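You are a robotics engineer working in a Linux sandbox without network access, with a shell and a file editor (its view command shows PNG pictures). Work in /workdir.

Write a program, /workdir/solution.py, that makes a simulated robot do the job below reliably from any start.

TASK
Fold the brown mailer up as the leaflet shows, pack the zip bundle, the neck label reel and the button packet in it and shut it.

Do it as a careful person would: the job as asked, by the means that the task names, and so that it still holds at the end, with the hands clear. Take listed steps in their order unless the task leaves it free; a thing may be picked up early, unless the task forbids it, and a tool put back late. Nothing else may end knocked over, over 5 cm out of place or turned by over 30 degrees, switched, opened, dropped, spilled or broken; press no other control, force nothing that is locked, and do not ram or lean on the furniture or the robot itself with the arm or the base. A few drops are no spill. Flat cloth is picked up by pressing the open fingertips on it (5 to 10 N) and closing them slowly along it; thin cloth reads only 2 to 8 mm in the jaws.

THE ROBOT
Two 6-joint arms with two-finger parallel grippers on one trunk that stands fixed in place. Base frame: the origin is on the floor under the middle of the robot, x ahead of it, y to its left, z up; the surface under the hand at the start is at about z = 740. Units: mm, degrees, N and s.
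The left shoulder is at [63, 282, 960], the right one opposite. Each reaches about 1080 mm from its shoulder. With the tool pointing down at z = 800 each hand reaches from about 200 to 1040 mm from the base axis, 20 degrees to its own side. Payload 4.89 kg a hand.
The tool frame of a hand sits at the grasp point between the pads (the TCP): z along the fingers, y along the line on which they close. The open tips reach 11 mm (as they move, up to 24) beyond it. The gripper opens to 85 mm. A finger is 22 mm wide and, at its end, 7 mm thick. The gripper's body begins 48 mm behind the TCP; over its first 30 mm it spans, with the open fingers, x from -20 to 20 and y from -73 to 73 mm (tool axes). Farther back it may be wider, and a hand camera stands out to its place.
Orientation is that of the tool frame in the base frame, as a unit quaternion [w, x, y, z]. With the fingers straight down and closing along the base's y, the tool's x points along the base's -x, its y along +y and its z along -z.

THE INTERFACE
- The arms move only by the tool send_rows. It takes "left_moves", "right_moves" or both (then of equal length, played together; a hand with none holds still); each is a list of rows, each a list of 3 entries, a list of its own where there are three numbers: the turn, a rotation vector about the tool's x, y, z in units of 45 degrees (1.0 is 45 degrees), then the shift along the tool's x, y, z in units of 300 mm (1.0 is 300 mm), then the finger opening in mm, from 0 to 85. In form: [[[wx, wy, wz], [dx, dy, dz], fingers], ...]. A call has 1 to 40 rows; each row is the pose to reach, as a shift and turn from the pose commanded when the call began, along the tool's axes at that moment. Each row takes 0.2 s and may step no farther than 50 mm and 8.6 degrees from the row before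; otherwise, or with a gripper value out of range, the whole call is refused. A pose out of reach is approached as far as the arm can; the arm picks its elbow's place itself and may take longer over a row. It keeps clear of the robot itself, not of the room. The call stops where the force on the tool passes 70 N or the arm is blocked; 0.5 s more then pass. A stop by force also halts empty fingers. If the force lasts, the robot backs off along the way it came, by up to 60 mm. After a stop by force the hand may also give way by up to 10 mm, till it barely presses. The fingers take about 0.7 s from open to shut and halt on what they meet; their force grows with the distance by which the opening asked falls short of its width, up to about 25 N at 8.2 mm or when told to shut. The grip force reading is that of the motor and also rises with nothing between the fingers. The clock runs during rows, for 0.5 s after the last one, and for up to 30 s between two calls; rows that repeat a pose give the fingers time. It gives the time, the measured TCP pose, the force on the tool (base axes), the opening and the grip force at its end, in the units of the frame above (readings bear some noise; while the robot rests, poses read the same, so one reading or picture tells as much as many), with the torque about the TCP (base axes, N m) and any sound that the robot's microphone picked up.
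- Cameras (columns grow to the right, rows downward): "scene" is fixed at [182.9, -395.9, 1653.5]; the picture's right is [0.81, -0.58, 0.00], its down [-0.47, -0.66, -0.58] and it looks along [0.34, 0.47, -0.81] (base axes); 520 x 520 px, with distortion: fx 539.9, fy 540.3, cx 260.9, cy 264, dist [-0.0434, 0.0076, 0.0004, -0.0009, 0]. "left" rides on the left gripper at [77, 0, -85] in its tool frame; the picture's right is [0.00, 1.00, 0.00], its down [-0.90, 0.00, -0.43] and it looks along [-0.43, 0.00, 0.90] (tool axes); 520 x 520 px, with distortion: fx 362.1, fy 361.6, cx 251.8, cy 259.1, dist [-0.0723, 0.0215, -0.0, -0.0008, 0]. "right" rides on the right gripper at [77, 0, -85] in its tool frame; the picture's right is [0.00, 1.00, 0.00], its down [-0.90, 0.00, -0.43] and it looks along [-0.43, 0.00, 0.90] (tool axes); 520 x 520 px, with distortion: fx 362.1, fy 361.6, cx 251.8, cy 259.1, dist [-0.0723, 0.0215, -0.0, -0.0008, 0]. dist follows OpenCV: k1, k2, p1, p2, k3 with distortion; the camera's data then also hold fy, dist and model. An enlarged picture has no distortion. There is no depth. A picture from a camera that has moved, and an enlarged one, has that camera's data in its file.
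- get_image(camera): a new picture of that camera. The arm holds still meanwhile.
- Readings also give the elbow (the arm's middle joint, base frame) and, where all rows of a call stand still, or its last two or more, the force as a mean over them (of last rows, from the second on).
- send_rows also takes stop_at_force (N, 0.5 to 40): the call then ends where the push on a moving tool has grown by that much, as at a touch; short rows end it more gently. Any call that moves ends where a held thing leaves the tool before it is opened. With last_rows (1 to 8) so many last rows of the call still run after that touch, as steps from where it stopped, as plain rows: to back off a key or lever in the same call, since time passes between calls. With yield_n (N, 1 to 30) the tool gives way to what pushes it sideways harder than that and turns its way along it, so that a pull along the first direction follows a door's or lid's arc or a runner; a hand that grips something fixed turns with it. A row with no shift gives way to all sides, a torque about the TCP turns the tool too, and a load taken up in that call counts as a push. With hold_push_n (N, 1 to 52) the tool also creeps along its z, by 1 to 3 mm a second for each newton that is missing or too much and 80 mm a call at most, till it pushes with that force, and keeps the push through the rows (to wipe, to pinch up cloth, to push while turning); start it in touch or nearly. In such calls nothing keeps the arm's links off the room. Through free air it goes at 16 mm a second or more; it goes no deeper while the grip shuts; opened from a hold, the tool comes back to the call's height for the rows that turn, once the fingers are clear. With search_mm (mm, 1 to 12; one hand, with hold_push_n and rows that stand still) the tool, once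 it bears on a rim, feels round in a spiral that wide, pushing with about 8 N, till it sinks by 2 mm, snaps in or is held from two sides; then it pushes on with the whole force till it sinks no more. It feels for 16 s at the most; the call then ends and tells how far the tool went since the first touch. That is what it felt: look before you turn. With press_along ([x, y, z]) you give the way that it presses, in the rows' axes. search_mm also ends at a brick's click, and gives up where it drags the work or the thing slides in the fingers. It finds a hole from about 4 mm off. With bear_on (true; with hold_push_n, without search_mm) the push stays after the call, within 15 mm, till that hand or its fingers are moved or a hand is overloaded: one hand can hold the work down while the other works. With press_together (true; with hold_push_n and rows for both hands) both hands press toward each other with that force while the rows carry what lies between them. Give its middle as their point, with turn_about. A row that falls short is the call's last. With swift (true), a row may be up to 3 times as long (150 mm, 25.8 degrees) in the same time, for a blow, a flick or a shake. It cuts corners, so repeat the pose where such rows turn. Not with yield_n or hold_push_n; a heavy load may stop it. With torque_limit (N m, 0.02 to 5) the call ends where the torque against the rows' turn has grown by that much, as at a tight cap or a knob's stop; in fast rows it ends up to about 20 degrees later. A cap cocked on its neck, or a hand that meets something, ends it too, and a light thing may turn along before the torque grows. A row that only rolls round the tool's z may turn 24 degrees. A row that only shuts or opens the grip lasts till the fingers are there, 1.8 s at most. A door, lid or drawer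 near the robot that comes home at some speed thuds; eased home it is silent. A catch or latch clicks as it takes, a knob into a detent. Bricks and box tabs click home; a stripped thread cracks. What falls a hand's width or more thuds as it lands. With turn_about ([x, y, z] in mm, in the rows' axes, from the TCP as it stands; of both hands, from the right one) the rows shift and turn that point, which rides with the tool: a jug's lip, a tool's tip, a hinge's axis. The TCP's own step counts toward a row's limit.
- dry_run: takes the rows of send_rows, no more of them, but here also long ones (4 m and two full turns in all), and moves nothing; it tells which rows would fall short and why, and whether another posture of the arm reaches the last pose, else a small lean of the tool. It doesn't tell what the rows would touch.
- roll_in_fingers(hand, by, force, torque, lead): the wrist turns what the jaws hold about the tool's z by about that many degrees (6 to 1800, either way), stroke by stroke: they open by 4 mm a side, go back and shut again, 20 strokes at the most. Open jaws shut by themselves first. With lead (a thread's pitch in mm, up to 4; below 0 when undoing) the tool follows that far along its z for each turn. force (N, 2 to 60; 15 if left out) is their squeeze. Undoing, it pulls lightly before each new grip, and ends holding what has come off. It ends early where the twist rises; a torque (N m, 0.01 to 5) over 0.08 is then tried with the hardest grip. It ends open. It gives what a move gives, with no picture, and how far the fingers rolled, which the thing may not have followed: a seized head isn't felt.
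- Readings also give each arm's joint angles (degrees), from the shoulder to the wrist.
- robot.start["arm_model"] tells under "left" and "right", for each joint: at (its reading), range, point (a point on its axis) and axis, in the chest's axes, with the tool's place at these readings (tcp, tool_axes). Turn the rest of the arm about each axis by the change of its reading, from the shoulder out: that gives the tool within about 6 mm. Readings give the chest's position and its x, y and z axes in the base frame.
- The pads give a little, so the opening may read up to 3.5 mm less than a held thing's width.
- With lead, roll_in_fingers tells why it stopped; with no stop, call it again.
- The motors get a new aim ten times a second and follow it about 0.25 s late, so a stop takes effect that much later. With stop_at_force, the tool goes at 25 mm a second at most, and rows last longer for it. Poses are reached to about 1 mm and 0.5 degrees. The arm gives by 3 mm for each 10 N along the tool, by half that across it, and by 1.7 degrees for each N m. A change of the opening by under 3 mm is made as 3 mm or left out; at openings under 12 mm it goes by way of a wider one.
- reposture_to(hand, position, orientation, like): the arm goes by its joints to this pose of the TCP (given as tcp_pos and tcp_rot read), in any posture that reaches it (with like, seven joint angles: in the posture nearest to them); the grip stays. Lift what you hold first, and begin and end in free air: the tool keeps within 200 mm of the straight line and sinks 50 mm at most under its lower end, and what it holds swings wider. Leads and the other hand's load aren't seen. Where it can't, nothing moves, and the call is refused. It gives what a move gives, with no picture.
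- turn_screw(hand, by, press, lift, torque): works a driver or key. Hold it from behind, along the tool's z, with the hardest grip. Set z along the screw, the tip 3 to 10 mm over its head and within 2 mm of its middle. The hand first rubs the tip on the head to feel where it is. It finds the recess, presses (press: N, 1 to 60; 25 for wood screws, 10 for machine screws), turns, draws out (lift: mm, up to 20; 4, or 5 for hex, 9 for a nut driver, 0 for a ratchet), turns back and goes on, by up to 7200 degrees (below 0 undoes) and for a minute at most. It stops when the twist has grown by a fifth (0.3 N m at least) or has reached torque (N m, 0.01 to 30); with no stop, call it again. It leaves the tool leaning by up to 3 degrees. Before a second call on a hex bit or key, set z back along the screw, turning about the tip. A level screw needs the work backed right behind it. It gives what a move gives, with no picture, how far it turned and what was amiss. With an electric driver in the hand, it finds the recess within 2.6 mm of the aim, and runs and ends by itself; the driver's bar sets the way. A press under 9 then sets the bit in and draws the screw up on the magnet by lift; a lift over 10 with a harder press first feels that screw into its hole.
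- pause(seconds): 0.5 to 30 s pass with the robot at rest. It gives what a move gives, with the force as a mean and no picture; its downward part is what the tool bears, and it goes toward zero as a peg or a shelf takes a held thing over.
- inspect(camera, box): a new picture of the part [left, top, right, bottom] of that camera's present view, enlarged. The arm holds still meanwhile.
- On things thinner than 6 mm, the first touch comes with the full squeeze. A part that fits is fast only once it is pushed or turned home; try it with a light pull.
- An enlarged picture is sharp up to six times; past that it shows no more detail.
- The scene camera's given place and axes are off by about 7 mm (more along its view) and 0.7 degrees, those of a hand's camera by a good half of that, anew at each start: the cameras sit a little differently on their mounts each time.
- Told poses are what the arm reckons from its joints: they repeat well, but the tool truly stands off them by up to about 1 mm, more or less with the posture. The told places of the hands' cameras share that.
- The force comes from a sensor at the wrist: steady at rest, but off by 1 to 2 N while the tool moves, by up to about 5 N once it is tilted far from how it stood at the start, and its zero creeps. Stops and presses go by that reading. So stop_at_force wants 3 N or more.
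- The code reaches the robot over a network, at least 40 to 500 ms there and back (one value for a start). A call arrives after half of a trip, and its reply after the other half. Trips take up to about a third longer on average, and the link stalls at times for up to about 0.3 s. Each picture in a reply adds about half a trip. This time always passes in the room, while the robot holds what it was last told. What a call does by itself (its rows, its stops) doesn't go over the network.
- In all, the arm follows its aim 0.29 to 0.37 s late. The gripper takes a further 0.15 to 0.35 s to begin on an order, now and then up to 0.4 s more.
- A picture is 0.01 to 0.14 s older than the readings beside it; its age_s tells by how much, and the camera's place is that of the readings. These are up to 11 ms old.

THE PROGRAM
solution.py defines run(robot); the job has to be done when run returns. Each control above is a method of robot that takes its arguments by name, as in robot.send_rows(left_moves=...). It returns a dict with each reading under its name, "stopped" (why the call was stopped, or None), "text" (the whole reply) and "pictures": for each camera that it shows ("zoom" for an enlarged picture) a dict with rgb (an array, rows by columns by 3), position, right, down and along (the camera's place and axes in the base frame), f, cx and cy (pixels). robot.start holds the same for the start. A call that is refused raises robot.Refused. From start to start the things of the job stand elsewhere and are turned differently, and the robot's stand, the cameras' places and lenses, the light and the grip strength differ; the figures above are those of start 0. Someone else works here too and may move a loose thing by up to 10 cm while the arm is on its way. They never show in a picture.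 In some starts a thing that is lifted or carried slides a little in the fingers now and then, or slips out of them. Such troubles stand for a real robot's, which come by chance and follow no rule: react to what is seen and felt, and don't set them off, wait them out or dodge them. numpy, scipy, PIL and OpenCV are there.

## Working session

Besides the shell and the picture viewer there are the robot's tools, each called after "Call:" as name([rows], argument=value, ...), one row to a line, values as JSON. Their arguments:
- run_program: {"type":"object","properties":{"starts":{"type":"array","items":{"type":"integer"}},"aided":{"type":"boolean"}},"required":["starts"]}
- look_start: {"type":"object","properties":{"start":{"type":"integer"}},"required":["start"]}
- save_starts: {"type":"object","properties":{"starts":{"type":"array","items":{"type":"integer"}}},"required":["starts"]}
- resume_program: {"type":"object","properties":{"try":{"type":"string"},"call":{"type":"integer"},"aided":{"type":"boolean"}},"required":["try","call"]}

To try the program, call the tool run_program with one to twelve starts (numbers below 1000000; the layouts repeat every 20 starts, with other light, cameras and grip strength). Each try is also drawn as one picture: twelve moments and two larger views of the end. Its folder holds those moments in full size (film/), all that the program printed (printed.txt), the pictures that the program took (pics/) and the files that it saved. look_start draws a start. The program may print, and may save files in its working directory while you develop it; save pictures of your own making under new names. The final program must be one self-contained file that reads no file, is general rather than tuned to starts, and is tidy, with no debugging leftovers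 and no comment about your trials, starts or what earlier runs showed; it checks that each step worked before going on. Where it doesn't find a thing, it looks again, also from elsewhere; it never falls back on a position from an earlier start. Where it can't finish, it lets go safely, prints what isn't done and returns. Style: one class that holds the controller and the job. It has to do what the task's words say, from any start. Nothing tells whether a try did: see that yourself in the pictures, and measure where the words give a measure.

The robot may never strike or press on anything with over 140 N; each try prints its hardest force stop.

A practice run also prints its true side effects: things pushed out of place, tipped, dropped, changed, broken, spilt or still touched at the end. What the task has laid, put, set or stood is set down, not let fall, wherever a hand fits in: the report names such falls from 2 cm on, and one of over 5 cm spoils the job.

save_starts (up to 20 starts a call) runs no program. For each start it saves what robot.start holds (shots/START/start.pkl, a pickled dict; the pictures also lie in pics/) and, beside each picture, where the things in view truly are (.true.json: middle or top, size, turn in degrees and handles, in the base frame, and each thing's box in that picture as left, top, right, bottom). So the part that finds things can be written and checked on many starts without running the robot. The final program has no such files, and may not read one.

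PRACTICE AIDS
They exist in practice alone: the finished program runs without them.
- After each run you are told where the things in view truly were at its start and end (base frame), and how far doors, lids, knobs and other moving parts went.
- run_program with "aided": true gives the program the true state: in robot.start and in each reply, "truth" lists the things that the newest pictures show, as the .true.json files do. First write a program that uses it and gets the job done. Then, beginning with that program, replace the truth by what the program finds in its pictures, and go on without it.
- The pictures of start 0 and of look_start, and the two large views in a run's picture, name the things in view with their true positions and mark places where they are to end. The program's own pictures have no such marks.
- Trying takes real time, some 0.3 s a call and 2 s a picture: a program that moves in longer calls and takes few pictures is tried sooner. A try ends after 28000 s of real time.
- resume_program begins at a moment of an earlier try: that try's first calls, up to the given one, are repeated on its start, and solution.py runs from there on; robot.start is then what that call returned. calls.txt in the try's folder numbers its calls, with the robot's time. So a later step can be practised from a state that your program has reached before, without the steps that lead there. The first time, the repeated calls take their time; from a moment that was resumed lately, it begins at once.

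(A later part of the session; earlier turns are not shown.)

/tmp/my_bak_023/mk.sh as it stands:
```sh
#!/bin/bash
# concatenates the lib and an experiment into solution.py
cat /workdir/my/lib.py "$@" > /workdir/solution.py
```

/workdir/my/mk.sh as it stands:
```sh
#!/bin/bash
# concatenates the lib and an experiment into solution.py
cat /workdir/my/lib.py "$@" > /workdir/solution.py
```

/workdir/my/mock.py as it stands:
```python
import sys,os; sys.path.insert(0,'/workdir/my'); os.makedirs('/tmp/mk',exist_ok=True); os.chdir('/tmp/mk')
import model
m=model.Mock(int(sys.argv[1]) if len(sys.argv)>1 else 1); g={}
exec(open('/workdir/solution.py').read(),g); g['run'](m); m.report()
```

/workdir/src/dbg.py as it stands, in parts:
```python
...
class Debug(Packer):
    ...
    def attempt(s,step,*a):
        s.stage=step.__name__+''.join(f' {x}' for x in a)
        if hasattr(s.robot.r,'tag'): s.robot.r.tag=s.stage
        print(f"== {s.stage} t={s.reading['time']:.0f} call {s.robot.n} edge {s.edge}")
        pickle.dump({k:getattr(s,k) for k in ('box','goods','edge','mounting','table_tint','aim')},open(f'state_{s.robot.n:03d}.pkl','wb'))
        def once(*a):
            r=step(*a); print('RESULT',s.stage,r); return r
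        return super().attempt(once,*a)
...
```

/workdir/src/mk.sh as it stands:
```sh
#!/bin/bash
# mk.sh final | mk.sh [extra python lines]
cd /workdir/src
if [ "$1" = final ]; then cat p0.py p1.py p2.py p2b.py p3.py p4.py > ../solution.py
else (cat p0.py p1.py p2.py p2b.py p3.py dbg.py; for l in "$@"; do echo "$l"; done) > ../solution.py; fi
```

Call:
run_program(starts=[0,1,3,7,10,16], aided=true)

```text
start 0: the program crashed; ended at 0 s after 0 calls; force stops 0; side effects: none; picture: runs/025_start0/film.png
truly, at the start (base frame, mm): brown mailer middle [533.0, 40.0, 741.0], turned -79.0 degrees; zip bundle middle [602.0, 371.0, 748.0], turned -114.0 degrees; brown mailer inside top [537.0, 41.0, 743.0], turned -79.0 degrees; neck label reel middle [576.0, -383.0, 748.0], turned 61.0 degrees; button packet middle [453.0, -226.0, 748.0], turned 0.0 degrees; brown mailer left lid wing middle [686.0, 181.0, 741.0], turned to 0.0 degrees (shut 90.0, open 0.0); brown mailer right inner wall middle [573.0, -162.0, 741.0], turned to 0.0 degrees (shut 90.0, open 0.0); brown mailer left back ear middle [597.0, 169.0, 741.0], turned to 0.0 degrees (shut 90.0, open 0.0); brown mailer right wall top middle [566.0, -124.0, 741.0], turned to 0.0 degrees (shut 90.0, open 0.0); brown mailer left inner wall middle [493.0, 242.0, 741.0], turned to 0.0 degrees (shut 90.0, open 0.0); brown mailer left wall top middle [500.0, 205.0, 741.0], turned to 0.0 degrees (shut 90.0, open 0.0); brown mailer left outer wall middle [508.0, 167.0, 741.0], turned to -0.0 degrees (shut 90.0, open 0.0); brown mailer right outer wall middle [558.0, -86.0, 741.0], turned to -0.0 degrees (shut 90.0, open 0.0); brown mailer lid middle [707.0, 75.0, 741.0], turned to -0.0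 degrees (shut 90.0, open 0.0); brown mailer tuck flap middle [790.0, 91.0, 741.0], turned to -0.0 degrees (shut 90.0, open 0.0); brown mailer back wall middle [621.0, 58.0, 741.0], turned to -0.0 degrees (shut 90.0, open 0.0)
truly, at the end (base frame, mm): brown mailer middle [533.0, 40.0, 741.0], turned -79.0 degrees; zip bundle middle [602.0, 371.0, 748.0], turned -114.0 degrees; brown mailer inside top [537.0, 41.0, 743.0], turned -79.0 degrees; neck label reel middle [576.0, -383.0, 748.0], turned 61.0 degrees; button packet middle [453.0, -226.0, 748.0], turned 0.0 degrees; brown mailer left lid wing middle [686.0, 181.0, 741.0], turned to 0.0 degrees (shut 90.0, open 0.0); brown mailer right inner wall middle [573.0, -162.0, 741.0], turned to 0.0 degrees (shut 90.0, open 0.0); brown mailer left back ear middle [597.0, 169.0, 741.0], turned to 0.0 degrees (shut 90.0, open 0.0); brown mailer right wall top middle [566.0, -124.0, 741.0], turned to 0.0 degrees (shut 90.0, open 0.0); brown mailer left inner wall middle [493.0, 242.0, 741.0], turned to 0.0 degrees (shut 90.0, open 0.0); brown mailer left wall top middle [500.0, 205.0, 741.0], turned to 0.0 degrees (shut 90.0, open 0.0); brown mailer left outer wall middle [508.0, 167.0, 741.0], turned to -0.0 degrees (shut 90.0, open 0.0); brown mailer right outer wall middle [558.0, -86.0, 741.0], turned to -0.0 degrees (shut 90.0, open 0.0); brown mailer lid middle [707.0, 75.0, 741.0], turned to -0.0 degrees (shut 90.0, open 0.0); brown mailer tuck flap middle [790.0, 91.0, 741.0], turned to -0.0 degrees (shut 90.0, open 0.0); brown mailer back wall middle [621.0, 58.0, 741.0], turned to -0.0 degrees (shut 90.0, open 0.0)
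truly, parts that move: brown mailer left lid wing turns from 90 (shut) to 0 (open) degrees: 0 at the start, 0 to 0 on the way, 0 at the end; brown mailer right inner wall turns from 90 (shut) to 0 (open) degrees: 0 at the start, 0 to 0 on the way, 0 at the end; brown mailer left back ear turns from 90 (shut) to 0 (open) degrees: 0 at the start, 0 to 0 on the way, 0 at the end; brown mailer right wall top turns from 90 (shut) to 0 (open) degrees: 0 at the start, 0 to 0 on the way, 0 at the end; brown mailer left inner wall turns from 90 (shut) to 0 (open) degrees: 0 at the start, 0 to 0 on the way, 0 at the end; brown mailer left wall top turns from 90 (shut) to 0 (open) degrees: 0 at the start, 0 to 0 on the way, 0 at the end; brown mailer left outer wall turns from 90 (shut) to 0 (open) degrees: -0 at the start, -0 to -0 on the way, -0 at the end; brown mailer right outer wall turns from 90 (shut) to 0 (open) degrees: -0 at the start, -0 to -0 on the way, -0 at the end
Traceback (most recent call last):
  File "solution.py", line 1194, in run
    if hasattr(robot,'attach'): robot.attach(P,globals())
                                ~~~~~~~~~~~~^^^^^^^^^^^^^
TypeError: Robot.__getattr__.<locals>.call() takes 0 positional arguments but 2 were given

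start 1: the program crashed; ended at 0 s after 0 calls; force stops 0; side effects: none; picture: runs/025_start1/film.png
truly, at the start (base frame, mm): brown mailer middle [522.0, 34.0, 741.0], turned -99.0 degrees; zip bundle middle [428.0, 399.0, 748.0], turned 126.0 degrees; brown mailer inside top [526.0, 34.0, 743.0], turned -99.0 degrees; neck label reel middle [400.0, -248.0, 748.0], turned -98.0 degrees; button packet middle [542.0, -274.0, 748.0], turned 82.0 degrees; brown mailer right lid wing middle [681.0, -99.0, 741.0], turned to 0.0 degrees (shut 90.0, open 0.0); brown mailer right back ear middle [592.0, -91.0, 741.0], turned to 0.0 degrees (shut 90.0, open 0.0); brown mailer right inner wall middle [491.0, -169.0, 741.0], turned to 0.0 degrees (shut 90.0, open 0.0); brown mailer right wall top middle [497.0, -132.0, 741.0], turned to 0.0 degrees (shut 90.0, open 0.0); brown mailer right outer wall middle [503.0, -93.0, 741.0], turned to -0.0 degrees (shut 90.0, open 0.0); brown mailer lid middle [698.0, 8.0, 741.0], turned to -0.0 degrees (shut 90.0, open 0.0); brown mailer tuck flap middle [781.0, -5.0, 741.0], turned to -0.0 degrees (shut 90.0, open 0.0); brown mailer back wall middle [611.0, 21.0, 741.0], turned to -0.0 degrees (shut 90.0, open 0.0); brown mailer left inner wall middle [553.0, 238.0, 741.0], turned to 0.0 degrees (shut 90.0, open 0.0); brown mailer left wall top middle [547.0, 200.0, 741.0], turned to 0.0 degrees (shut 90.0, open 0.0); brown mailer left back ear middle [626.0, 134.0, 741.0], turned to 0.0 degrees (shut 90.0, open 0.0)
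truly, at the end (base frame, mm): brown mailer middle [522.0, 34.0, 741.0], turned -99.0 degrees; zip bundle middle [428.0, 399.0, 748.0], turned 126.0 degrees; brown mailer inside top [526.0, 34.0, 743.0], turned -99.0 degrees; neck label reel middle [400.0, -248.0, 748.0], turned -98.0 degrees; button packet middle [542.0, -274.0, 748.0], turned 82.0 degrees; brown mailer right lid wing middle [681.0, -99.0, 741.0], turned to 0.0 degrees (shut 90.0, open 0.0); brown mailer right back ear middle [592.0, -91.0, 741.0], turned to 0.0 degrees (shut 90.0, open 0.0); brown mailer right inner wall middle [491.0, -169.0, 741.0], turned to 0.0 degrees (shut 90.0, open 0.0); brown mailer right wall top middle [497.0, -132.0, 741.0], turned to 0.0 degrees (shut 90.0, open 0.0); brown mailer right outer wall middle [503.0, -93.0, 741.0], turned to -0.0 degrees (shut 90.0, open 0.0); brown mailer lid middle [698.0, 8.0, 741.0], turned to -0.0 degrees (shut 90.0, open 0.0); brown mailer tuck flap middle [781.0, -5.0, 741.0], turned to -0.0 degrees (shut 90.0, open 0.0); brown mailer back wall middle [611.0, 21.0, 741.0], turned to -0.0 degrees (shut 90.0, open 0.0); brown mailer left inner wall middle [553.0, 238.0, 741.0], turned to 0.0 degrees (shut 90.0, open 0.0); brown mailer left wall top middle [547.0, 200.0, 741.0], turned to 0.0 degrees (shut 90.0, open 0.0); brown mailer left back ear middle [626.0, 134.0, 741.0], turned to 0.0 degrees (shut 90.0, open 0.0)
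truly, parts that move: brown mailer right lid wing turns from 90 (shut) to 0 (open) degrees: 0 at the start, 0 to 0 on the way, 0 at the end; brown mailer right back ear turns from 90 (shut) to 0 (open) degrees: 0 at the start, 0 to 0 on the way, 0 at the end; brown mailer right inner wall turns from 90 (shut) to 0 (open) degrees: 0 at the start, 0 to 0 on the way, 0 at the end; brown mailer right wall top turns from 90 (shut) to 0 (open) degrees: 0 at the start, 0 to 0 on the way, 0 at the end; brown mailer right outer wall turns from 90 (shut) to 0 (open) degrees: -0 at the start, -0 to -0 on the way, -0 at the end; brown mailer lid turns from 90 (shut) to 0 (open) degrees: -0 at the start, -0 to -0 on the way, -0 at the end; brown mailer tuck flap turns from 90 (shut) to 0 (open) degrees: -0 at the start, -0 to -0 on the way, -0 at the end; brown mailer back wall turns from 90 (shut) to 0 (open) degrees: -0 at the start, -0 to -0 on the way, -0 at the end
Traceback (most recent call last):
  File "solution.py", line 1194, in run
    if hasattr(robot,'attach'): robot.attach(P,globals())
                                ~~~~~~~~~~~~^^^^^^^^^^^^^
TypeError: Robot.__getattr__.<locals>.call() takes 0 positional arguments but 2 were given

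start 3: the program crashed; ended at 0 s after 0 calls; force stops 0; side effects: none; picture: runs/025_start3/film.png
truly, at the start (base frame, mm): brown mailer middle [581.0, 27.0, 741.0], turned -97.0 degrees; zip bundle middle [717.0, 322.0, 748.0], turned -153.0 degrees; brown mailer inside top [585.0, 27.0, 743.0], turned -97.0 degrees; neck label reel middle [536.0, -264.0, 748.0], turned -2.0 degrees; button packet middle [698.0, -345.0, 748.0], turned 25.0 degrees; brown mailer left front ear middle [508.0, 152.0, 741.0], turned to -0.0 degrees (shut 90.0, open 0.0); brown mailer right inner wall middle [554.0, -177.0, 741.0], turned to 0.0 degrees (shut 90.0, open 0.0); brown mailer left outer wall middle [597.0, 155.0, 741.0], turned to -0.0 degrees (shut 90.0, open 0.0); brown mailer left wall top middle [602.0, 194.0, 741.0], turned to 0.0 degrees (shut 90.0, open 0.0); brown mailer left inner wall middle [607.0, 232.0, 741.0], turned to 0.0 degrees (shut 90.0, open 0.0); brown mailer right wall top middle [559.0, -139.0, 741.0], turned to 0.0 degrees (shut 90.0, open 0.0); brown mailer front wall middle [492.0, 39.0, 741.0], turned to 0.0 degrees (shut 90.0, open 0.0); brown mailer left back ear middle [683.0, 129.0, 741.0], turned to 0.0 degrees (shut 90.0, open 0.0); brown mailer right outer wall middle [564.0, -100.0, 741.0], turned to -0.0 degrees (shut 90.0, open 0.0); brown mailer right front ear middle [479.0, -74.0, 741.0], turned to -0.0 degrees (shut 90.0, open 0.0); brown mailer back wall middle [670.0, 16.0, 741.0], turned to -0.0 degrees (shut 90.0, open 0.0)
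truly, at the end (base frame, mm): brown mailer middle [581.0, 27.0, 741.0], turned -97.0 degrees; zip bundle middle [717.0, 322.0, 748.0], turned -153.0 degrees; brown mailer inside top [585.0, 27.0, 743.0], turned -97.0 degrees; neck label reel middle [536.0, -264.0, 748.0], turned -2.0 degrees; button packet middle [698.0, -345.0, 748.0], turned 25.0 degrees; brown mailer left front ear middle [508.0, 152.0, 741.0], turned to -0.0 degrees (shut 90.0, open 0.0); brown mailer right inner wall middle [554.0, -177.0, 741.0], turned to 0.0 degrees (shut 90.0, open 0.0); brown mailer left outer wall middle [597.0, 155.0, 741.0], turned to -0.0 degrees (shut 90.0, open 0.0); brown mailer left wall top middle [602.0, 194.0, 741.0], turned to 0.0 degrees (shut 90.0, open 0.0); brown mailer left inner wall middle [607.0, 232.0, 741.0], turned to 0.0 degrees (shut 90.0, open 0.0); brown mailer right wall top middle [559.0, -139.0, 741.0], turned to 0.0 degrees (shut 90.0, open 0.0); brown mailer front wall middle [492.0, 39.0, 741.0], turned to 0.0 degrees (shut 90.0, open 0.0); brown mailer left back ear middle [683.0, 129.0, 741.0], turned to 0.0 degrees (shut 90.0, open 0.0); brown mailer right outer wall middle [564.0, -100.0, 741.0], turned to -0.0 degrees (shut 90.0, open 0.0); brown mailer right front ear middle [479.0, -74.0, 741.0], turned to -0.0 degrees (shut 90.0, open 0.0); brown mailer back wall middle [670.0, 16.0, 741.0], turned to -0.0 degrees (shut 90.0, open 0.0)
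truly, parts that move: brown mailer left front ear turns from 90 (shut) to 0 (open) degrees: -0 at the start, -0 to -0 on the way, -0 at the end; brown mailer right inner wall turns from 90 (shut) to 0 (open) degrees: 0 at the start, 0 to 0 on the way, 0 at the end; brown mailer left outer wall turns from 90 (shut) to 0 (open) degrees: -0 at the start, -0 to -0 on the way, -0 at the end; brown mailer left wall top turns from 90 (shut) to 0 (open) degrees: 0 at the start, 0 to 0 on the way, 0 at the end; brown mailer left inner wall turns from 90 (shut) to 0 (open) degrees: 0 at the start, 0 to 0 on the way, 0 at the end; brown mailer right wall top turns from 90 (shut) to 0 (open) degrees: 0 at the start, 0 to 0 on the way, 0 at the end; brown mailer front wall turns from 90 (shut) to 0 (open) degrees: 0 at the start, 0 to 0 on the way, 0 at the end; brown mailer left back ear turns from 90 (shut) to 0 (open) degrees: 0 at the start, 0 to 0 on the way, 0 at the end
Traceback (most recent call last):
  File "solution.py", line 1194, in run
    if hasattr(robot,'attach'): robot.attach(P,globals())
                                ~~~~~~~~~~~~^^^^^^^^^^^^^
TypeError: Robot.__getattr__.<locals>.call() takes 0 positional arguments but 2 were given

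start 7: the program crashed; ended at 0 s after 0 calls; force stops 0; side effects: none; picture: runs/025_start7/film.png
truly, at the start (base frame, mm): brown mailer middle [523.0, -46.0, 741.0], turned -71.0 degrees; zip bundle middle [545.0, 291.0, 748.0], turned 82.0 degrees; brown mailer inside top [527.0, -45.0, 743.0], turned -71.0 degrees; neck label reel middle [494.0, -296.0, 748.0], turned -2.0 degrees; button packet middle [773.0, -183.0, 748.0], turned 158.0 degrees; brown mailer right inner wall middle [591.0, -241.0, 741.0], turned to 0.0 degrees (shut 90.0, open 0.0); brown mailer right wall top middle [578.0, -205.0, 741.0], turned to 0.0 degrees (shut 90.0, open 0.0); brown mailer right outer wall middle [565.0, -168.0, 741.0], turned to -0.0 degrees (shut 90.0, open 0.0); brown mailer left inner wall middle [456.0, 149.0, 741.0], turned to 0.0 degrees (shut 90.0, open 0.0); brown mailer left wall top middle [469.0, 112.0, 741.0], turned to 0.0 degrees (shut 90.0, open 0.0); brown mailer right front ear middle [477.0, -183.0, 741.0], turned to -0.0 degrees (shut 90.0, open 0.0); brown mailer left back ear middle [570.0, 90.0, 741.0], turned to 0.0 degrees (shut 90.0, open 0.0); brown mailer left outer wall middle [481.0, 76.0, 741.0], turned to -0.0 degrees (shut 90.0, open 0.0); brown mailer left lid wing middle [656.0, 114.0, 741.0], turned to 0.0 degrees (shut 90.0, open 0.0); brown mailer right back ear middle [644.0, -125.0, 741.0], turned to 0.0 degrees (shut 90.0, open 0.0); brown mailer left front ear middle [403.0, 33.0, 741.0], turned to -0.0 degrees (shut 90.0, open 0.0)
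truly, at the end (base frame, mm): brown mailer middle [523.0, -46.0, 741.0], turned -71.0 degrees; zip bundle middle [545.0, 291.0, 748.0], turned 82.0 degrees; brown mailer inside top [527.0, -45.0, 743.0], turned -71.0 degrees; neck label reel middle [494.0, -296.0, 748.0], turned -2.0 degrees; button packet middle [773.0, -183.0, 748.0], turned 158.0 degrees; brown mailer right inner wall middle [591.0, -241.0, 741.0], turned to 0.0 degrees (shut 90.0, open 0.0); brown mailer right wall top middle [578.0, -205.0, 741.0], turned to 0.0 degrees (shut 90.0, open 0.0); brown mailer right outer wall middle [565.0, -168.0, 741.0], turned to -0.0 degrees (shut 90.0, open 0.0); brown mailer left inner wall middle [456.0, 149.0, 741.0], turned to 0.0 degrees (shut 90.0, open 0.0); brown mailer left wall top middle [469.0, 112.0, 741.0], turned to 0.0 degrees (shut 90.0, open 0.0); brown mailer right front ear middle [477.0, -183.0, 741.0], turned to -0.0 degrees (shut 90.0, open 0.0); brown mailer left back ear middle [570.0, 90.0, 741.0], turned to 0.0 degrees (shut 90.0, open 0.0); brown mailer left outer wall middle [481.0, 76.0, 741.0], turned to -0.0 degrees (shut 90.0, open 0.0); brown mailer left lid wing middle [656.0, 114.0, 741.0], turned to 0.0 degrees (shut 90.0, open 0.0); brown mailer right back ear middle [644.0, -125.0, 741.0], turned to 0.0 degrees (shut 90.0, open 0.0); brown mailer left front ear middle [403.0, 33.0, 741.0], turned to -0.0 degrees (shut 90.0, open 0.0)
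truly, parts that move: brown mailer right inner wall turns from 90 (shut) to 0 (open) degrees: 0 at the start, 0 to 0 on the way, 0 at the end; brown mailer right wall top turns from 90 (shut) to 0 (open) degrees: 0 at the start, 0 to 0 on the way, 0 at the end; brown mailer right outer wall turns from 90 (shut) to 0 (open) degrees: -0 at the start, -0 to -0 on the way, -0 at the end; brown mailer left inner wall turns from 90 (shut) to 0 (open) degrees: 0 at the start, 0 to 0 on the way, 0 at the end; brown mailer left wall top turns from 90 (shut) to 0 (open) degrees: 0 at the start, 0 to 0 on the way, 0 at the end; brown mailer right front ear turns from 90 (shut) to 0 (open) degrees: -0 at the start, -0 to -0 on the way, -0 at the end; brown mailer left back ear turns from 90 (shut) to 0 (open) degrees: 0 at the start, 0 to 0 on the way, 0 at the end; brown mailer left outer wall turns from 90 (shut) to 0 (open) degrees: -0 at the start, -0 to -0 on the way, -0 at the end
Traceback (most recent call last):
  File "solution.py", line 1194, in run
    if hasattr(robot,'attach'): robot.attach(P,globals())
                                ~~~~~~~~~~~~^^^^^^^^^^^^^
TypeError: Robot.__getattr__.<locals>.call() takes 0 positional arguments but 2 were given

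start 10: the program crashed; ended at 0 s after 0 calls; force stops 0; side effects: none; picture: runs/025_start10/film.png
truly, at the start (base frame, mm): brown mailer middle [663.0, 159.0, 741.0], turned -157.0 degrees; zip bundle middle [620.0, 359.0, 748.0], turned -164.0 degrees; brown mailer inside top [665.0, 156.0, 743.0], turned -157.0 degrees; neck label reel middle [513.0, -110.0, 748.0], turned 9.0 degrees; button packet middle [673.0, -204.0, 748.0], turned 68.0 degrees; brown mailer front wall middle [628.0, 241.0, 741.0], turned to 0.0 degrees (shut 90.0, open 0.0); brown mailer right front ear middle [524.0, 195.0, 741.0], turned to -0.0 degrees (shut 90.0, open 0.0); brown mailer right lid wing middle [633.0, -46.0, 741.0], turned to 0.0 degrees (shut 90.0, open 0.0); brown mailer left front ear middle [733.0, 285.0, 741.0], turned to -0.0 degrees (shut 90.0, open 0.0); brown mailer tuck flap middle [766.0, -81.0, 741.0], turned to -0.0 degrees (shut 90.0, open 0.0); brown mailer lid middle [733.0, -4.0, 741.0], turned to -0.0 degrees (shut 90.0, open 0.0); brown mailer right back ear middle [593.0, 34.0, 741.0], turned to 0.0 degrees (shut 90.0, open 0.0); brown mailer right outer wall middle [545.0, 108.0, 741.0], turned to -0.0 degrees (shut 90.0, open 0.0); brown mailer right wall top middle [509.0, 93.0, 741.0], turned to -0.0 degrees (shut 90.0, open 0.0); brown mailer left outer wall middle [782.0, 210.0, 741.0], turned to -0.0 degrees (shut 90.0, open 0.0); brown mailer back wall middle [698.0, 77.0, 741.0], turned to -0.0 degrees (shut 90.0, open 0.0)
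truly, at the end (base frame, mm): brown mailer middle [663.0, 159.0, 741.0], turned -157.0 degrees; zip bundle middle [620.0, 359.0, 748.0], turned -164.0 degrees; brown mailer inside top [665.0, 156.0, 743.0], turned -157.0 degrees; neck label reel middle [513.0, -110.0, 748.0], turned 9.0 degrees; button packet middle [673.0, -204.0, 748.0], turned 68.0 degrees; brown mailer front wall middle [628.0, 241.0, 741.0], turned to 0.0 degrees (shut 90.0, open 0.0); brown mailer right front ear middle [524.0, 195.0, 741.0], turned to -0.0 degrees (shut 90.0, open 0.0); brown mailer right lid wing middle [633.0, -46.0, 741.0], turned to 0.0 degrees (shut 90.0, open 0.0); brown mailer left front ear middle [733.0, 285.0, 741.0], turned to -0.0 degrees (shut 90.0, open 0.0); brown mailer tuck flap middle [766.0, -81.0, 741.0], turned to -0.0 degrees (shut 90.0, open 0.0); brown mailer lid middle [733.0, -4.0, 741.0], turned to -0.0 degrees (shut 90.0, open 0.0); brown mailer right back ear middle [593.0, 34.0, 741.0], turned to 0.0 degrees (shut 90.0, open 0.0); brown mailer right outer wall middle [545.0, 108.0, 741.0], turned to -0.0 degrees (shut 90.0, open 0.0); brown mailer right wall top middle [509.0, 93.0, 741.0], turned to -0.0 degrees (shut 90.0, open 0.0); brown mailer left outer wall middle [782.0, 210.0, 741.0], turned to -0.0 degrees (shut 90.0, open 0.0); brown mailer back wall middle [698.0, 77.0, 741.0], turned to -0.0 degrees (shut 90.0, open 0.0)
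truly, parts that move: brown mailer front wall turns from 90 (shut) to 0 (open) degrees: 0 at the start, 0 to 0 on the way, 0 at the end; brown mailer right front ear turns from 90 (shut) to 0 (open) degrees: -0 at the start, -0 to -0 on the way, -0 at the end; brown mailer right lid wing turns from 90 (shut) to 0 (open) degrees: 0 at the start, 0 to 0 on the way, 0 at the end; brown mailer left front ear turns from 90 (shut) to 0 (open) degrees: -0 at the start, -0 to -0 on the way, -0 at the end; brown mailer tuck flap turns from 90 (shut) to 0 (open) degrees: -0 at the start, -0 to -0 on the way, -0 at the end; brown mailer lid turns from 90 (shut) to 0 (open) degrees: -0 at the start, -0 to -0 on the way, -0 at the end; brown mailer right back ear turns from 90 (shut) to 0 (open) degrees: 0 at the start, 0 to 0 on the way, 0 at the end; brown mailer right outer wall turns from 90 (shut) to 0 (open) degrees: -0 at the start, -0 to -0 on the way, -0 at the end
Traceback (most recent call last):
  File "solution.py", line 1194, in run
    if hasattr(robot,'attach'): robot.attach(P,globals())
                                ~~~~~~~~~~~~^^^^^^^^^^^^^
TypeError: Robot.__getattr__.<locals>.call() takes 0 positional arguments but 2 were given

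start 16: the program crashed; ended at 0 s after 0 calls; force stops 0; side effects: none; picture: runs/025_start16/film.png
truly, at the start (base frame, mm): brown mailer middle [426.0, 113.0, 741.0], turned -96.0 degrees; zip bundle middle [618.0, 430.0, 748.0], turned -19.0 degrees; brown mailer inside top [430.0, 113.0, 743.0], turned -96.0 degrees; neck label reel middle [422.0, -244.0, 748.0], turned 61.0 degrees; button packet middle [508.0, -197.0, 748.0], turned -57.0 degrees; brown mailer left lid wing middle [613.0, 202.0, 741.0], turned to 0.0 degrees (shut 90.0, open 0.0); brown mailer left back ear middle [526.0, 217.0, 741.0], turned to 0.0 degrees (shut 90.0, open 0.0); brown mailer left inner wall middle [448.0, 318.0, 741.0], turned to 0.0 degrees (shut 90.0, open 0.0); brown mailer right lid wing middle [591.0, -13.0, 741.0], turned to 0.0 degrees (shut 90.0, open 0.0); brown mailer left wall top middle [444.0, 280.0, 741.0], turned to 0.0 degrees (shut 90.0, open 0.0); brown mailer right back ear middle [502.0, -10.0, 741.0], turned to 0.0 degrees (shut 90.0, open 0.0); brown mailer left outer wall middle [440.0, 241.0, 741.0], turned to -0.0 degrees (shut 90.0, open 0.0); brown mailer right inner wall middle [404.0, -92.0, 741.0], turned to 0.0 degrees (shut 90.0, open 0.0); brown mailer right wall top middle [408.0, -54.0, 741.0], turned to 0.0 degrees (shut 90.0, open 0.0); brown mailer lid middle [603.0, 94.0, 741.0], turned to -0.0 degrees (shut 90.0, open 0.0); brown mailer right outer wall middle [413.0, -15.0, 741.0], turned to -0.0 degrees (shut 90.0, open 0.0)
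truly, at the end (base frame, mm): brown mailer middle [426.0, 113.0, 741.0], turned -96.0 degrees; zip bundle middle [618.0, 430.0, 748.0], turned -19.0 degrees; brown mailer inside top [430.0, 113.0, 743.0], turned -96.0 degrees; neck label reel middle [422.0, -244.0, 748.0], turned 61.0 degrees; button packet middle [508.0, -197.0, 748.0], turned -57.0 degrees; brown mailer left lid wing middle [613.0, 202.0, 741.0], turned to 0.0 degrees (shut 90.0, open 0.0); brown mailer left back ear middle [526.0, 217.0, 741.0], turned to 0.0 degrees (shut 90.0, open 0.0); brown mailer left inner wall middle [448.0, 318.0, 741.0], turned to 0.0 degrees (shut 90.0, open 0.0); brown mailer right lid wing middle [591.0, -13.0, 741.0], turned to 0.0 degrees (shut 90.0, open 0.0); brown mailer left wall top middle [444.0, 280.0, 741.0], turned to 0.0 degrees (shut 90.0, open 0.0); brown mailer right back ear middle [502.0, -10.0, 741.0], turned to 0.0 degrees (shut 90.0, open 0.0); brown mailer left outer wall middle [440.0, 241.0, 741.0], turned to -0.0 degrees (shut 90.0, open 0.0); brown mailer right inner wall middle [404.0, -92.0, 741.0], turned to 0.0 degrees (shut 90.0, open 0.0); brown mailer right wall top middle [408.0, -54.0, 741.0], turned to 0.0 degrees (shut 90.0, open 0.0); brown mailer lid middle [603.0, 94.0, 741.0], turned to -0.0 degrees (shut 90.0, open 0.0); brown mailer right outer wall middle [413.0, -15.0, 741.0], turned to -0.0 degrees (shut 90.0, open 0.0)
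truly, parts that move: brown mailer left lid wing turns from 90 (shut) to 0 (open) degrees: 0 at the start, 0 to 0 on the way, 0 at the end; brown mailer left back ear turns from 90 (shut) to 0 (open) degrees: 0 at the start, 0 to 0 on the way, 0 at the end; brown mailer left inner wall turns from 90 (shut) to 0 (open) degrees: 0 at the start, 0 to 0 on the way, 0 at the end; brown mailer right lid wing turns from 90 (shut) to 0 (open) degrees: 0 at the start, 0 to 0 on the way, 0 at the end; brown mailer left wall top turns from 90 (shut) to 0 (open) degrees: 0 at the start, 0 to 0 on the way, 0 at the end; brown mailer right back ear turns from 90 (shut) to 0 (open) degrees: 0 at the start, 0 to 0 on the way, 0 at the end; brown mailer left outer wall turns from 90 (shut) to 0 (open) degrees: -0 at the start, -0 to -0 on the way, -0 at the end; brown mailer right inner wall turns from 90 (shut) to 0 (open) degrees: 0 at the start, 0 to 0 on the way, 0 at the end
Traceback (most recent call last):
  File "solution.py", line 1194, in run
    if hasattr(robot,'attach'): robot.attach(P,globals())
                                ~~~~~~~~~~~~^^^^^^^^^^^^^
TypeError: Robot.__getattr__.<locals>.call() takes 0 positional arguments but 2 were given
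```

```bash
cd /workdir/src && sed -i "s/if hasattr(robot,'attach'):/if type(robot).__name__=='M':/; s/if hasattr(s.robot.r,'tag'):/if type(s.robot.r).__name__=='M':/" dbg.py && ./mk.sh "Debug.TRUTH=True" && python3 mock.py 1 347 | tail -2
```

```text
close_side -1         gap      26.0 call 124 lplug-grip roll_wall:929
time 572 calls 238
```

Call:
run_program(starts=[3,16], aided=true)

```text
start 3: the program ran to its end; ended at 682 s after 309 calls; force stops 0; side effects: none; picture: runs/026_start3/film.png
truly, at the start (base frame, mm): brown mailer middle [581.0, 27.0, 741.0], turned -97.0 degrees; zip bundle middle [717.0, 322.0, 748.0], turned -153.0 degrees; brown mailer inside top [585.0, 27.0, 743.0], turned -97.0 degrees; neck label reel middle [536.0, -264.0, 748.0], turned -2.0 degrees; button packet middle [698.0, -345.0, 748.0], turned 25.0 degrees; brown mailer left front ear middle [508.0, 152.0, 741.0], turned to -0.0 degrees (shut 90.0, open 0.0); brown mailer right inner wall middle [554.0, -177.0, 741.0], turned to 0.0 degrees (shut 90.0, open 0.0); brown mailer left outer wall middle [597.0, 155.0, 741.0], turned to -0.0 degrees (shut 90.0, open 0.0); brown mailer left wall top middle [602.0, 194.0, 741.0], turned to 0.0 degrees (shut 90.0, open 0.0); brown mailer left inner wall middle [607.0, 232.0, 741.0], turned to 0.0 degrees (shut 90.0, open 0.0); brown mailer right wall top middle [559.0, -139.0, 741.0], turned to 0.0 degrees (shut 90.0, open 0.0); brown mailer front wall middle [492.0, 39.0, 741.0], turned to 0.0 degrees (shut 90.0, open 0.0); brown mailer left back ear middle [683.0, 129.0, 741.0], turned to 0.0 degrees (shut 90.0, open 0.0); brown mailer right outer wall middle [564.0, -100.0, 741.0], turned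 to -0.0 degrees (shut 90.0, open 0.0); brown mailer right front ear middle [479.0, -74.0, 741.0], turned to -0.0 degrees (shut 90.0, open 0.0); brown mailer back wall middle [670.0, 16.0, 741.0], turned to -0.0 degrees (shut 90.0, open 0.0)
truly, at the end (base frame, mm): brown mailer right wall top middle [555.0, -90.0, 812.0], turned to 91.1 degrees (shut 90.0, open 0.0); brown mailer left wall top middle [554.0, 90.0, 813.0], turned to 87.2 degrees (shut 90.0, open 0.0); brown mailer right lid wing middle [557.0, -82.0, 784.0], turned to 91.4 degrees (shut 90.0, open 0.0); brown mailer left lid wing middle [556.0, 82.0, 784.0], turned to 90.1 degrees (shut 90.0, open 0.0); brown mailer lid middle [555.0, 0.0, 810.0], turned to 91.4 degrees (shut 90.0, open 0.0); brown mailer right outer wall middle [555.0, -94.0, 777.0], turned to 89.6 degrees (shut 90.0, open 0.0); brown mailer left outer wall middle [554.0, 93.0, 777.0], turned to 89.6 degrees (shut 90.0, open 0.0); brown mailer right inner wall middle [555.0, -87.0, 777.0], turned to 88.3 degrees (shut 90.0, open 0.0); brown mailer left inner wall middle [554.0, 86.0, 778.0], turned to 92.2 degrees (shut 90.0, open 0.0); brown mailer back wall middle [608.0, 0.0, 777.0], turned to 91.1 degrees (shut 90.0, open 0.0); brown mailer front wall middle [500.0, 0.0, 777.0], turned to 89.3 degrees (shut 90.0, open 0.0); brown mailer tuck flap middle [503.0, 0.0, 776.0], turned to 88.2 degrees (shut 90.0, open 0.0)
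truly, parts that move: brown mailer left front ear turns from 90 (shut) to 0 (open) degrees: -0 at the start, -6.3 to 145.4 on the way, 89.5 at the end; brown mailer right inner wall turns from 90 (shut) to 0 (open) degrees: 0 at the start, 0 to 98.9 on the way, 88.3 at the end; brown mailer left outer wall turns from 90 (shut) to 0 (open) degrees: -0 at the start, -0 to 90.4 on the way, 89.6 at the end; brown mailer left wall top turns from 90 (shut) to 0 (open) degrees: 0 at the start, -0.2 to 87.6 on the way, 87.2 at the end; brown mailer left inner wall turns from 90 (shut) to 0 (open) degrees: 0 at the start, 0 to 106.1 on the way, 92.2 at the end; brown mailer right wall top turns from 90 (shut) to 0 (open) degrees: 0 at the start, 0 to 99.4 on the way, 91.1 at the end; brown mailer front wall turns from 90 (shut) to 0 (open) degrees: 0 at the start, 0 to 138.1 on the way, 89.3 at the end; brown mailer left back ear turns from 90 (shut) to 0 (open) degrees: 0 at the start, -4.5 to 145.1 on the way, 89.5 at the end

start 16: the program ran to its end; ended at 728 s after 315 calls; force stops 0; side effects: none; picture: runs/026_start16/film.png
truly, at the start (base frame, mm): brown mailer middle [426.0, 113.0, 741.0], turned -96.0 degrees; zip bundle middle [618.0, 430.0, 748.0], turned -19.0 degrees; brown mailer inside top [430.0, 113.0, 743.0], turned -96.0 degrees; neck label reel middle [422.0, -244.0, 748.0], turned 61.0 degrees; button packet middle [508.0, -197.0, 748.0], turned -57.0 degrees; brown mailer left lid wing middle [613.0, 202.0, 741.0], turned to 0.0 degrees (shut 90.0, open 0.0); brown mailer left back ear middle [526.0, 217.0, 741.0], turned to 0.0 degrees (shut 90.0, open 0.0); brown mailer left inner wall middle [448.0, 318.0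, 741.0], turned to 0.0 degrees (shut 90.0, open 0.0); brown mailer right lid wing middle [591.0, -13.0, 741.0], turned to 0.0 degrees (shut 90.0, open 0.0); brown mailer left wall top middle [444.0, 280.0, 741.0], turned to 0.0 degrees (shut 90.0, open 0.0); brown mailer right back ear middle [502.0, -10.0, 741.0], turned to 0.0 degrees (shut 90.0, open 0.0); brown mailer left outer wall middle [440.0, 241.0, 741.0], turned to -0.0 degrees (shut 90.0, open 0.0); brown mailer right inner wall middle [404.0, -92.0, 741.0], turned to 0.0 degrees (shut 90.0, open 0.0); brown mailer right wall top middle [408.0, -54.0, 741.0], turned to 0.0 degrees (shut 90.0, open 0.0); brown mailer lid middle [603.0, 94.0, 741.0], turned to -0.0 degrees (shut 90.0, open 0.0); brown mailer right outer wall middle [413.0, -15.0, 741.0], turned to -0.0 degrees (shut 90.0, open 0.0)
truly, at the end (base frame, mm): brown mailer left wall top middle [445.0, 90.0, 813.0], turned to 89.8 degrees (shut 90.0, open 0.0); brown mailer right wall top middle [446.0, -91.0, 813.0], turned to 89.9 degrees (shut 90.0, open 0.0); brown mailer left lid wing middle [447.0, 82.0, 784.0], turned to 90.1 degrees (shut 90.0, open 0.0); brown mailer right lid wing middle [448.0, -82.0, 784.0], turned to 90.1 degrees (shut 90.0, open 0.0); brown mailer left outer wall middle [445.0, 93.0, 777.0], turned to 89.6 degrees (shut 90.0, open 0.0); brown mailer lid middle [446.0, 0.0, 810.0], turned to 91.4 degrees (shut 90.0, open 0.0); brown mailer right outer wall middle [446.0, -94.0, 777.0], turned to 89.6 degrees (shut 90.0, open 0.0); brown mailer left inner wall middle [445.0, 86.0, 778.0], turned to 89.6 degrees (shut 90.0, open 0.0); brown mailer right inner wall middle [446.0, -87.0, 778.0], turned to 89.5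 degrees (shut 90.0, open 0.0); brown mailer back wall middle [499.0, 0.0, 777.0], turned to 91.1 degrees (shut 90.0, open 0.0); brown mailer front wall middle [391.0, -1.0, 777.0], turned to 89.3 degrees (shut 90.0, open 0.0); brown mailer tuck flap middle [394.0, -1.0, 776.0], turned to 88.2 degrees (shut 90.0, open 0.0)
truly, parts that move: brown mailer left lid wing turns from 90 (shut) to 0 (open) degrees: 0 at the start, 0 to 156.2 on the way, 90.1 at the end; brown mailer left back ear turns from 90 (shut) to 0 (open) degrees: 0 at the start, -4 to 147.7 on the way, 89.5 at the end; brown mailer left inner wall turns from 90 (shut) to 0 (open) degrees: 0 at the start, 0 to 109.4 on the way, 89.6 at the end; brown mailer right lid wing turns from 90 (shut) to 0 (open) degrees: 0 at the start, 0 to 156.5 on the way, 90.1 at the end; brown mailer left wall top turns from 90 (shut) to 0 (open) degrees: 0 at the start, -0.4 to 92.2 on the way, 89.8 at the end; brown mailer right back ear turns from 90 (shut) to 0 (open) degrees: 0 at the start, -1.1 to 147.3 on the way, 89.5 at the end; brown mailer left outer wall turns from 90 (shut) to 0 (open) degrees: -0 at the start, -0.8 to 90.5 on the way, 89.6 at the end; brown mailer right inner wall turns from 90 (shut) to 0 (open) degrees: 0 at the start, 0 to 109.7 on the way, 89.5 at the end
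```

```bash
cd /workdir; for s in 3 16; do echo "=== $s"; grep -v "^  #" runs/026_start$s/log.txt | cut -c1-230; done
```

```text
=== 3
GOODS {'zip': (array([721.1, 324.8]), 27, array([4.1, 2.8])), 'but': (array([ 700.7, -336. ]), 2, array([2.7, 9. ])), 'nec': (array([ 536.8, -263.3]), -90, array([0.8, 0.7]))}
== make_room t=6 call 6 edge 450.0
GOODS {'zip': (array([718.1, 322.1]), 27, array([1.1, 0.1]))}
GOODS {'but': (array([ 701. , -343.8]), 26, array([3. , 1.2])), 'nec': (array([ 537.5, -261.1]), -90, array([1.5, 2.9]))}
LOOK #29 make_room [581.  27.  -7.]  None
GOODS {}
RESULT make_room True
== bring_to_edge t=50 call 29 edge 450.0
LOOK #38 bring_to_edge [545.   3.  -1.]  None
RESULT bring_to_edge True
== raise_front t=65 call 38 edge 450.0
LOOK #51 raise_front [546.   3.  -1.] f=82 None
RESULT raise_front True
== lift_back t=108 call 51 edge 450.0
LOOK #67 lift_back [550.  12.  -2.] f=80 b=40 None
RESULT lift_back True
== raise_back t=154 call 67 edge 450.0
LOOK #78 raise_back [552.  12.  -5.] f=80 b=79 None
RESULT raise_back True
== close_side 1 t=198 call 78 edge 450.0
LOOK #84 close_side 1 [555.   0.   0.] f=80 b=87 None
LOOK #123 close_side 1 [556.   0.   0.] f=90 b=90 lfe=90 lbe=90 lO=90 lT=88 None
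RESULT close_side 1 True
== close_side -1 t=297 call 123 edge 450.0
LOOK #129 close_side -1 [556.   1.   0.] f=90 b=88 lfe=90 lbe=90 lO=90 lT=87 None
LOOK #169 close_side -1 [556.   1.   0.] f=90 b=90 lfe=90 lbe=90 lO=90 lT=87 rfe=90 rbe=90 rO=90 rT=91 None
RESULT close_side -1 True
== pack neck label reel t=390 call 169 edge 450.0
GOODS {'but': (array([ 700.7, -343.2]), 25, array([2.7, 1.8])), 'nec': (array([ 531.6, -388. ]), 0, array([0.6, 2. ]))}
Setback: the neck label reel is not in the fingers
LOOK #183 pack neck label reel [556.   1.   0.] f=90 b=90 lfe=90 lbe=90 lO=90 lT=87 rfe=90 rbe=90 rO=90 rT=91 None
GOODS {}
GOODS {'but': (array([ 700.4, -344.3]), 27, array([2.4, 0.7])), 'nec': (array([ 574.7, -232.4]), -90, array([1.7, 2.6]))}
GOODS {'but': (array([ 700. , -344.1]), 25, array([2. , 0.9])), 'nec': (array([ 573.2, -232.9]), -90, array([0.2, 2.1]))}
LOOK #199 pack neck label reel [556.   1.   0.] f=90 b=90 lfe=90 lbe=90 lO=90 lT=87 rfe=90 rbe=90 rO=90 rT=91 None
LOOK #209 pack neck label reel [556.   1.   0.] f=90 b=90 lfe=90 lbe=90 lO=90 lT=87 rfe=90 rbe=90 rO=90 rT=91 None
GOODS {'nec': (array([581.2, -39.2]), -45, array([ 2.2, -4.2]))}
RESULT pack neck label reel True
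== pack button packet t=464 call 209 edge 450.0
GOODS {'but': (array([ 699.3, -343.3]), 25, array([1.3, 1.7]))}
LOOK #219 pack button packet [556.   1.   0.] f=90 b=90 lfe=90 lbe=90 lO=90 lT=87 rfe=90 rbe=90 rO=90 rT=91 None
LOOK #229 pack button packet [556.   1.   0.] f=90 b=90 lfe=90 lbe=90 lO=90 lT=87 rfe=90 rbe=90 rO=90 rT=91 None
GOODS {'but': (array([582.6,  32.9]), -90, array([ 2.6, -4.1])), 'nec': (array([581.1, -39.9]), -45, array([ 2.1, -3.9]))}
RESULT pack button packet True
== pack zip bundle t=500 call 229 edge 450.0
GOODS {'zip': (array([729.6, 391.1]), 0, array([1.6, 0.1]))}
LOOK #239 pack zip bundle [556.   1.   0.] f=90 b=90 lfe=90 lbe=90 lO=90 lT=87 rfe=90 rbe=90 rO=90 rT=91 None
LOOK #249 pack zip bundle [556.   1.   0.] f=90 b=90 lfe=90 lbe=90 lO=90 lT=87 rfe=90 rbe=90 rO=90 rT=91 None
GOODS {'zip': (array([536.5,  -1.3]), -90, array([-0.5, -7.3])), 'but': (array([582.1,  42.9]), -90, array([2.1, 5.9])), 'nec': (array([581.1, -41. ]), -74, array([ 2.1, -5. ]))}
RESULT pack zip bundle True
== bend_flap t=533 call 249 edge 450.0
LOOK #255 bend_flap [555.   0.  27.] f=90 b=90 lfe=90 lbe=90 lO=90 lT=87 rfe=90 rbe=90 rO=90 rT=91 None
LOOK #269 bend_flap [556.   1.   0.] f=90 b=90 tF=64 lfe=90 lbe=90 lO=90 lT=87 rfe=90 rbe=90 rO=90 rT=91 None
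RESULT bend_flap True
== fold_wing -1 t=578 call 269 edge 450.0
LOOK #281 fold_wing -1 [555.   0.   0.] f=90 b=90 tF=64 lfe=90 lbe=90 lO=90 lT=87 rfe=90 rbe=90 rW=92 rO=90 rT=91 None
RESULT fold_wing -1 True
== fold_wing 1 t=612 call 281 edge 450.0
LOOK #292 fold_wing 1 [555.   0.   0.] f=90 b=90 tF=64 lfe=90 lbe=90 lW=90 lO=90 lT=87 rfe=90 rbe=90 rW=91 rO=90 rT=91 None
RESULT fold_wing 1 True
== shut t=645 call 292 edge 450.0
LOOK #309 shut [555.   0.   0.] f=90 b=90 Lid=91 tF=90 lfe=90 lbe=90 lW=90 lO=90 lT=87 rfe=90 rbe=90 rW=91 rO=90 rT=91 None
RESULT shut True
The mailer is packed and shut.
=== 16
GOODS {'but': (array([ 510.8, -198.4]), -58, array([ 2.8, -1.4])), 'nec': (array([ 423.4, -245.6]), 45, array([ 1.4, -1.6])), 'zip': (array([619.8, 432. ]), -18, array([1.8, 2. ]))}
== make_room t=7 call 6 edge 300.0
GOODS {'but': (array([ 511.2, -197.8]), -57, array([ 3.2, -0.8])), 'nec': (array([ 423.5, -244.9]), 0, array([ 1.5, -0.9]))}
GOODS {'but': (array([ 510.1, -197.8]), -57, array([ 2.1, -0.8]))}
LOOK #29 make_room [426. 113.  -6.]  None
GOODS {'zip': (array([617.8, 421.7]), -20, array([-0.2, -8.3]))}
RESULT make_room True
== bring_to_edge t=53 call 29 edge 300.0
LOOK #38 bring_to_edge [395.  13.   1.]  None
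RESULT bring_to_edge True
== raise_front t=71 call 38 edge 300.0
Setback: the right hand fell short of its pose
LOOK #51 raise_front [398.  16.   1.]  None
Setback: the right hand fell short of its pose
LOOK #64 raise_front [401.  19.   1.]  None
LOOK #77 raise_front [401.  19.   1.] f=82 None
RESULT raise_front True
== lift_back t=164 call 77 edge 300.0
LOOK #93 lift_back [401.   1.   1.] f=80 b=40 None
RESULT lift_back True
== raise_back t=211 call 93 edge 300.0
LOOK #104 raise_back [398.   1.  -1.] f=80 b=79 None
RESULT raise_back True
== close_side 1 t=254 call 104 edge 300.0
LOOK #110 close_side 1 [444.   0.   0.] f=80 b=87 None
LOOK #149 close_side 1 [444.   0.   0.] f=90 b=90 lfe=90 lbe=90 lO=90 lT=90 None
RESULT close_side 1 True
== close_side -1 t=361 call 149 edge 300.0
LOOK #155 close_side -1 [446.   1.   0.] f=90 b=88 lfe=90 lbe=90 lO=90 lT=90 None
LOOK #194 close_side -1 [445.   1.   0.] f=90 b=90 lfe=90 lbe=90 lO=90 lT=90 rfe=90 rbe=90 rO=90 rT=90 None
RESULT close_side -1 True
== pack neck label reel t=462 call 194 edge 300.0
GOODS {'but': (array([ 602.1, -391.9]), -90, array([ 3.1, -1.9])), 'nec': (array([ 500.9, -391.2]), -90, array([ 2.9, -1.2]))}
LOOK #204 pack neck label reel [445.   1.   0.] f=90 b=90 lfe=90 lbe=90 lO=90 lT=90 rfe=90 rbe=90 rO=90 rT=90 None
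LOOK #214 pack neck label reel [445.   1.   0.] f=90 b=90 lfe=90 lbe=90 lO=90 lT=90 rfe=90 rbe=90 rO=90 rT=90 None
GOODS {'nec': (array([464.5, -31.3]), 0, array([1.5, 3.7]))}
RESULT pack neck label reel True
== pack button packet t=498 call 214 edge 300.0
GOODS {'but': (array([ 601.3, -391.2]), -90, array([ 2.3, -1.2]))}
LOOK #224 pack button packet [445.   1.   0.] f=90 b=90 lfe=90 lbe=90 lO=90 lT=90 rfe=90 rbe=90 rO=90 rT=90 None
LOOK #234 pack button packet [445.   1.   0.] f=90 b=90 lfe=90 lbe=90 lO=90 lT=90 rfe=90 rbe=90 rO=90 rT=90 None
GOODS {'but': (array([467.2,  40.1]), -90, array([2.2, 4.1])), 'nec': (array([466.1, -41.3]), -47, array([ 3.1, -4.3]))}
RESULT pack button packet True
== pack zip bundle t=534 call 234 edge 300.0
GOODS {'zip': (array([620.2, 430. ]), -18, array([2.2, 0. ]))}
LOOK #244 pack zip bundle [445.   1.   0.] f=90 b=90 lfe=90 lbe=90 lO=90 lT=90 rfe=90 rbe=90 rO=90 rT=90 None
LOOK #254 pack zip bundle [445.   1.   0.] f=90 b=90 lfe=90 lbe=90 lO=90 lT=90 rfe=90 rbe=90 rO=90 rT=90 None
GOODS {'but': (array([465.8,  29.6]), -90, array([ 0.8, -6.4])), 'nec': (array([465.8, -40.9]), -45, array([ 1.8, -3.9])), 'zip': (array([425.4,  -4.1]), 88, array([-0.6, -9.1]))}
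RESULT pack zip bundle True
== bend_flap t=569 call 254 edge 300.0
LOOK #260 bend_flap [445.   0.  27.] f=90 b=90 lfe=90 lbe=90 lO=90 lT=90 rfe=90 rbe=90 rO=90 rT=90 None
LOOK #274 bend_flap [445.   0.   0.] f=90 b=90 tF=65 lfe=90 lbe=90 lO=90 lT=90 rfe=90 rbe=90 rO=90 rT=90 None
RESULT bend_flap True
== fold_wing -1 t=618 call 274 edge 300.0
LOOK #286 fold_wing -1 [445.   0.   0.] f=90 b=90 tF=64 lfe=90 lbe=90 lO=90 lT=90 rfe=90 rbe=90 rW=90 rO=90 rT=90 None
RESULT fold_wing -1 True
== fold_wing 1 t=653 call 286 edge 300.0
LOOK #297 fold_wing 1 [445.   0.   0.] f=90 b=90 tF=64 lfe=90 lbe=90 lW=90 lO=90 lT=90 rfe=90 rbe=90 rW=90 rO=90 rT=90 None
RESULT fold_wing 1 True
== shut t=687 call 297 edge 300.0
LOOK #315 shut [446.   0.   0.] f=90 b=90 Lid=91 tF=90 lfe=90 lbe=90 lW=90 lO=90 lT=90 rfe=90 rbe=90 rW=90 rO=90 rT=90 None
RESULT shut True
The mailer is packed and shut.
```

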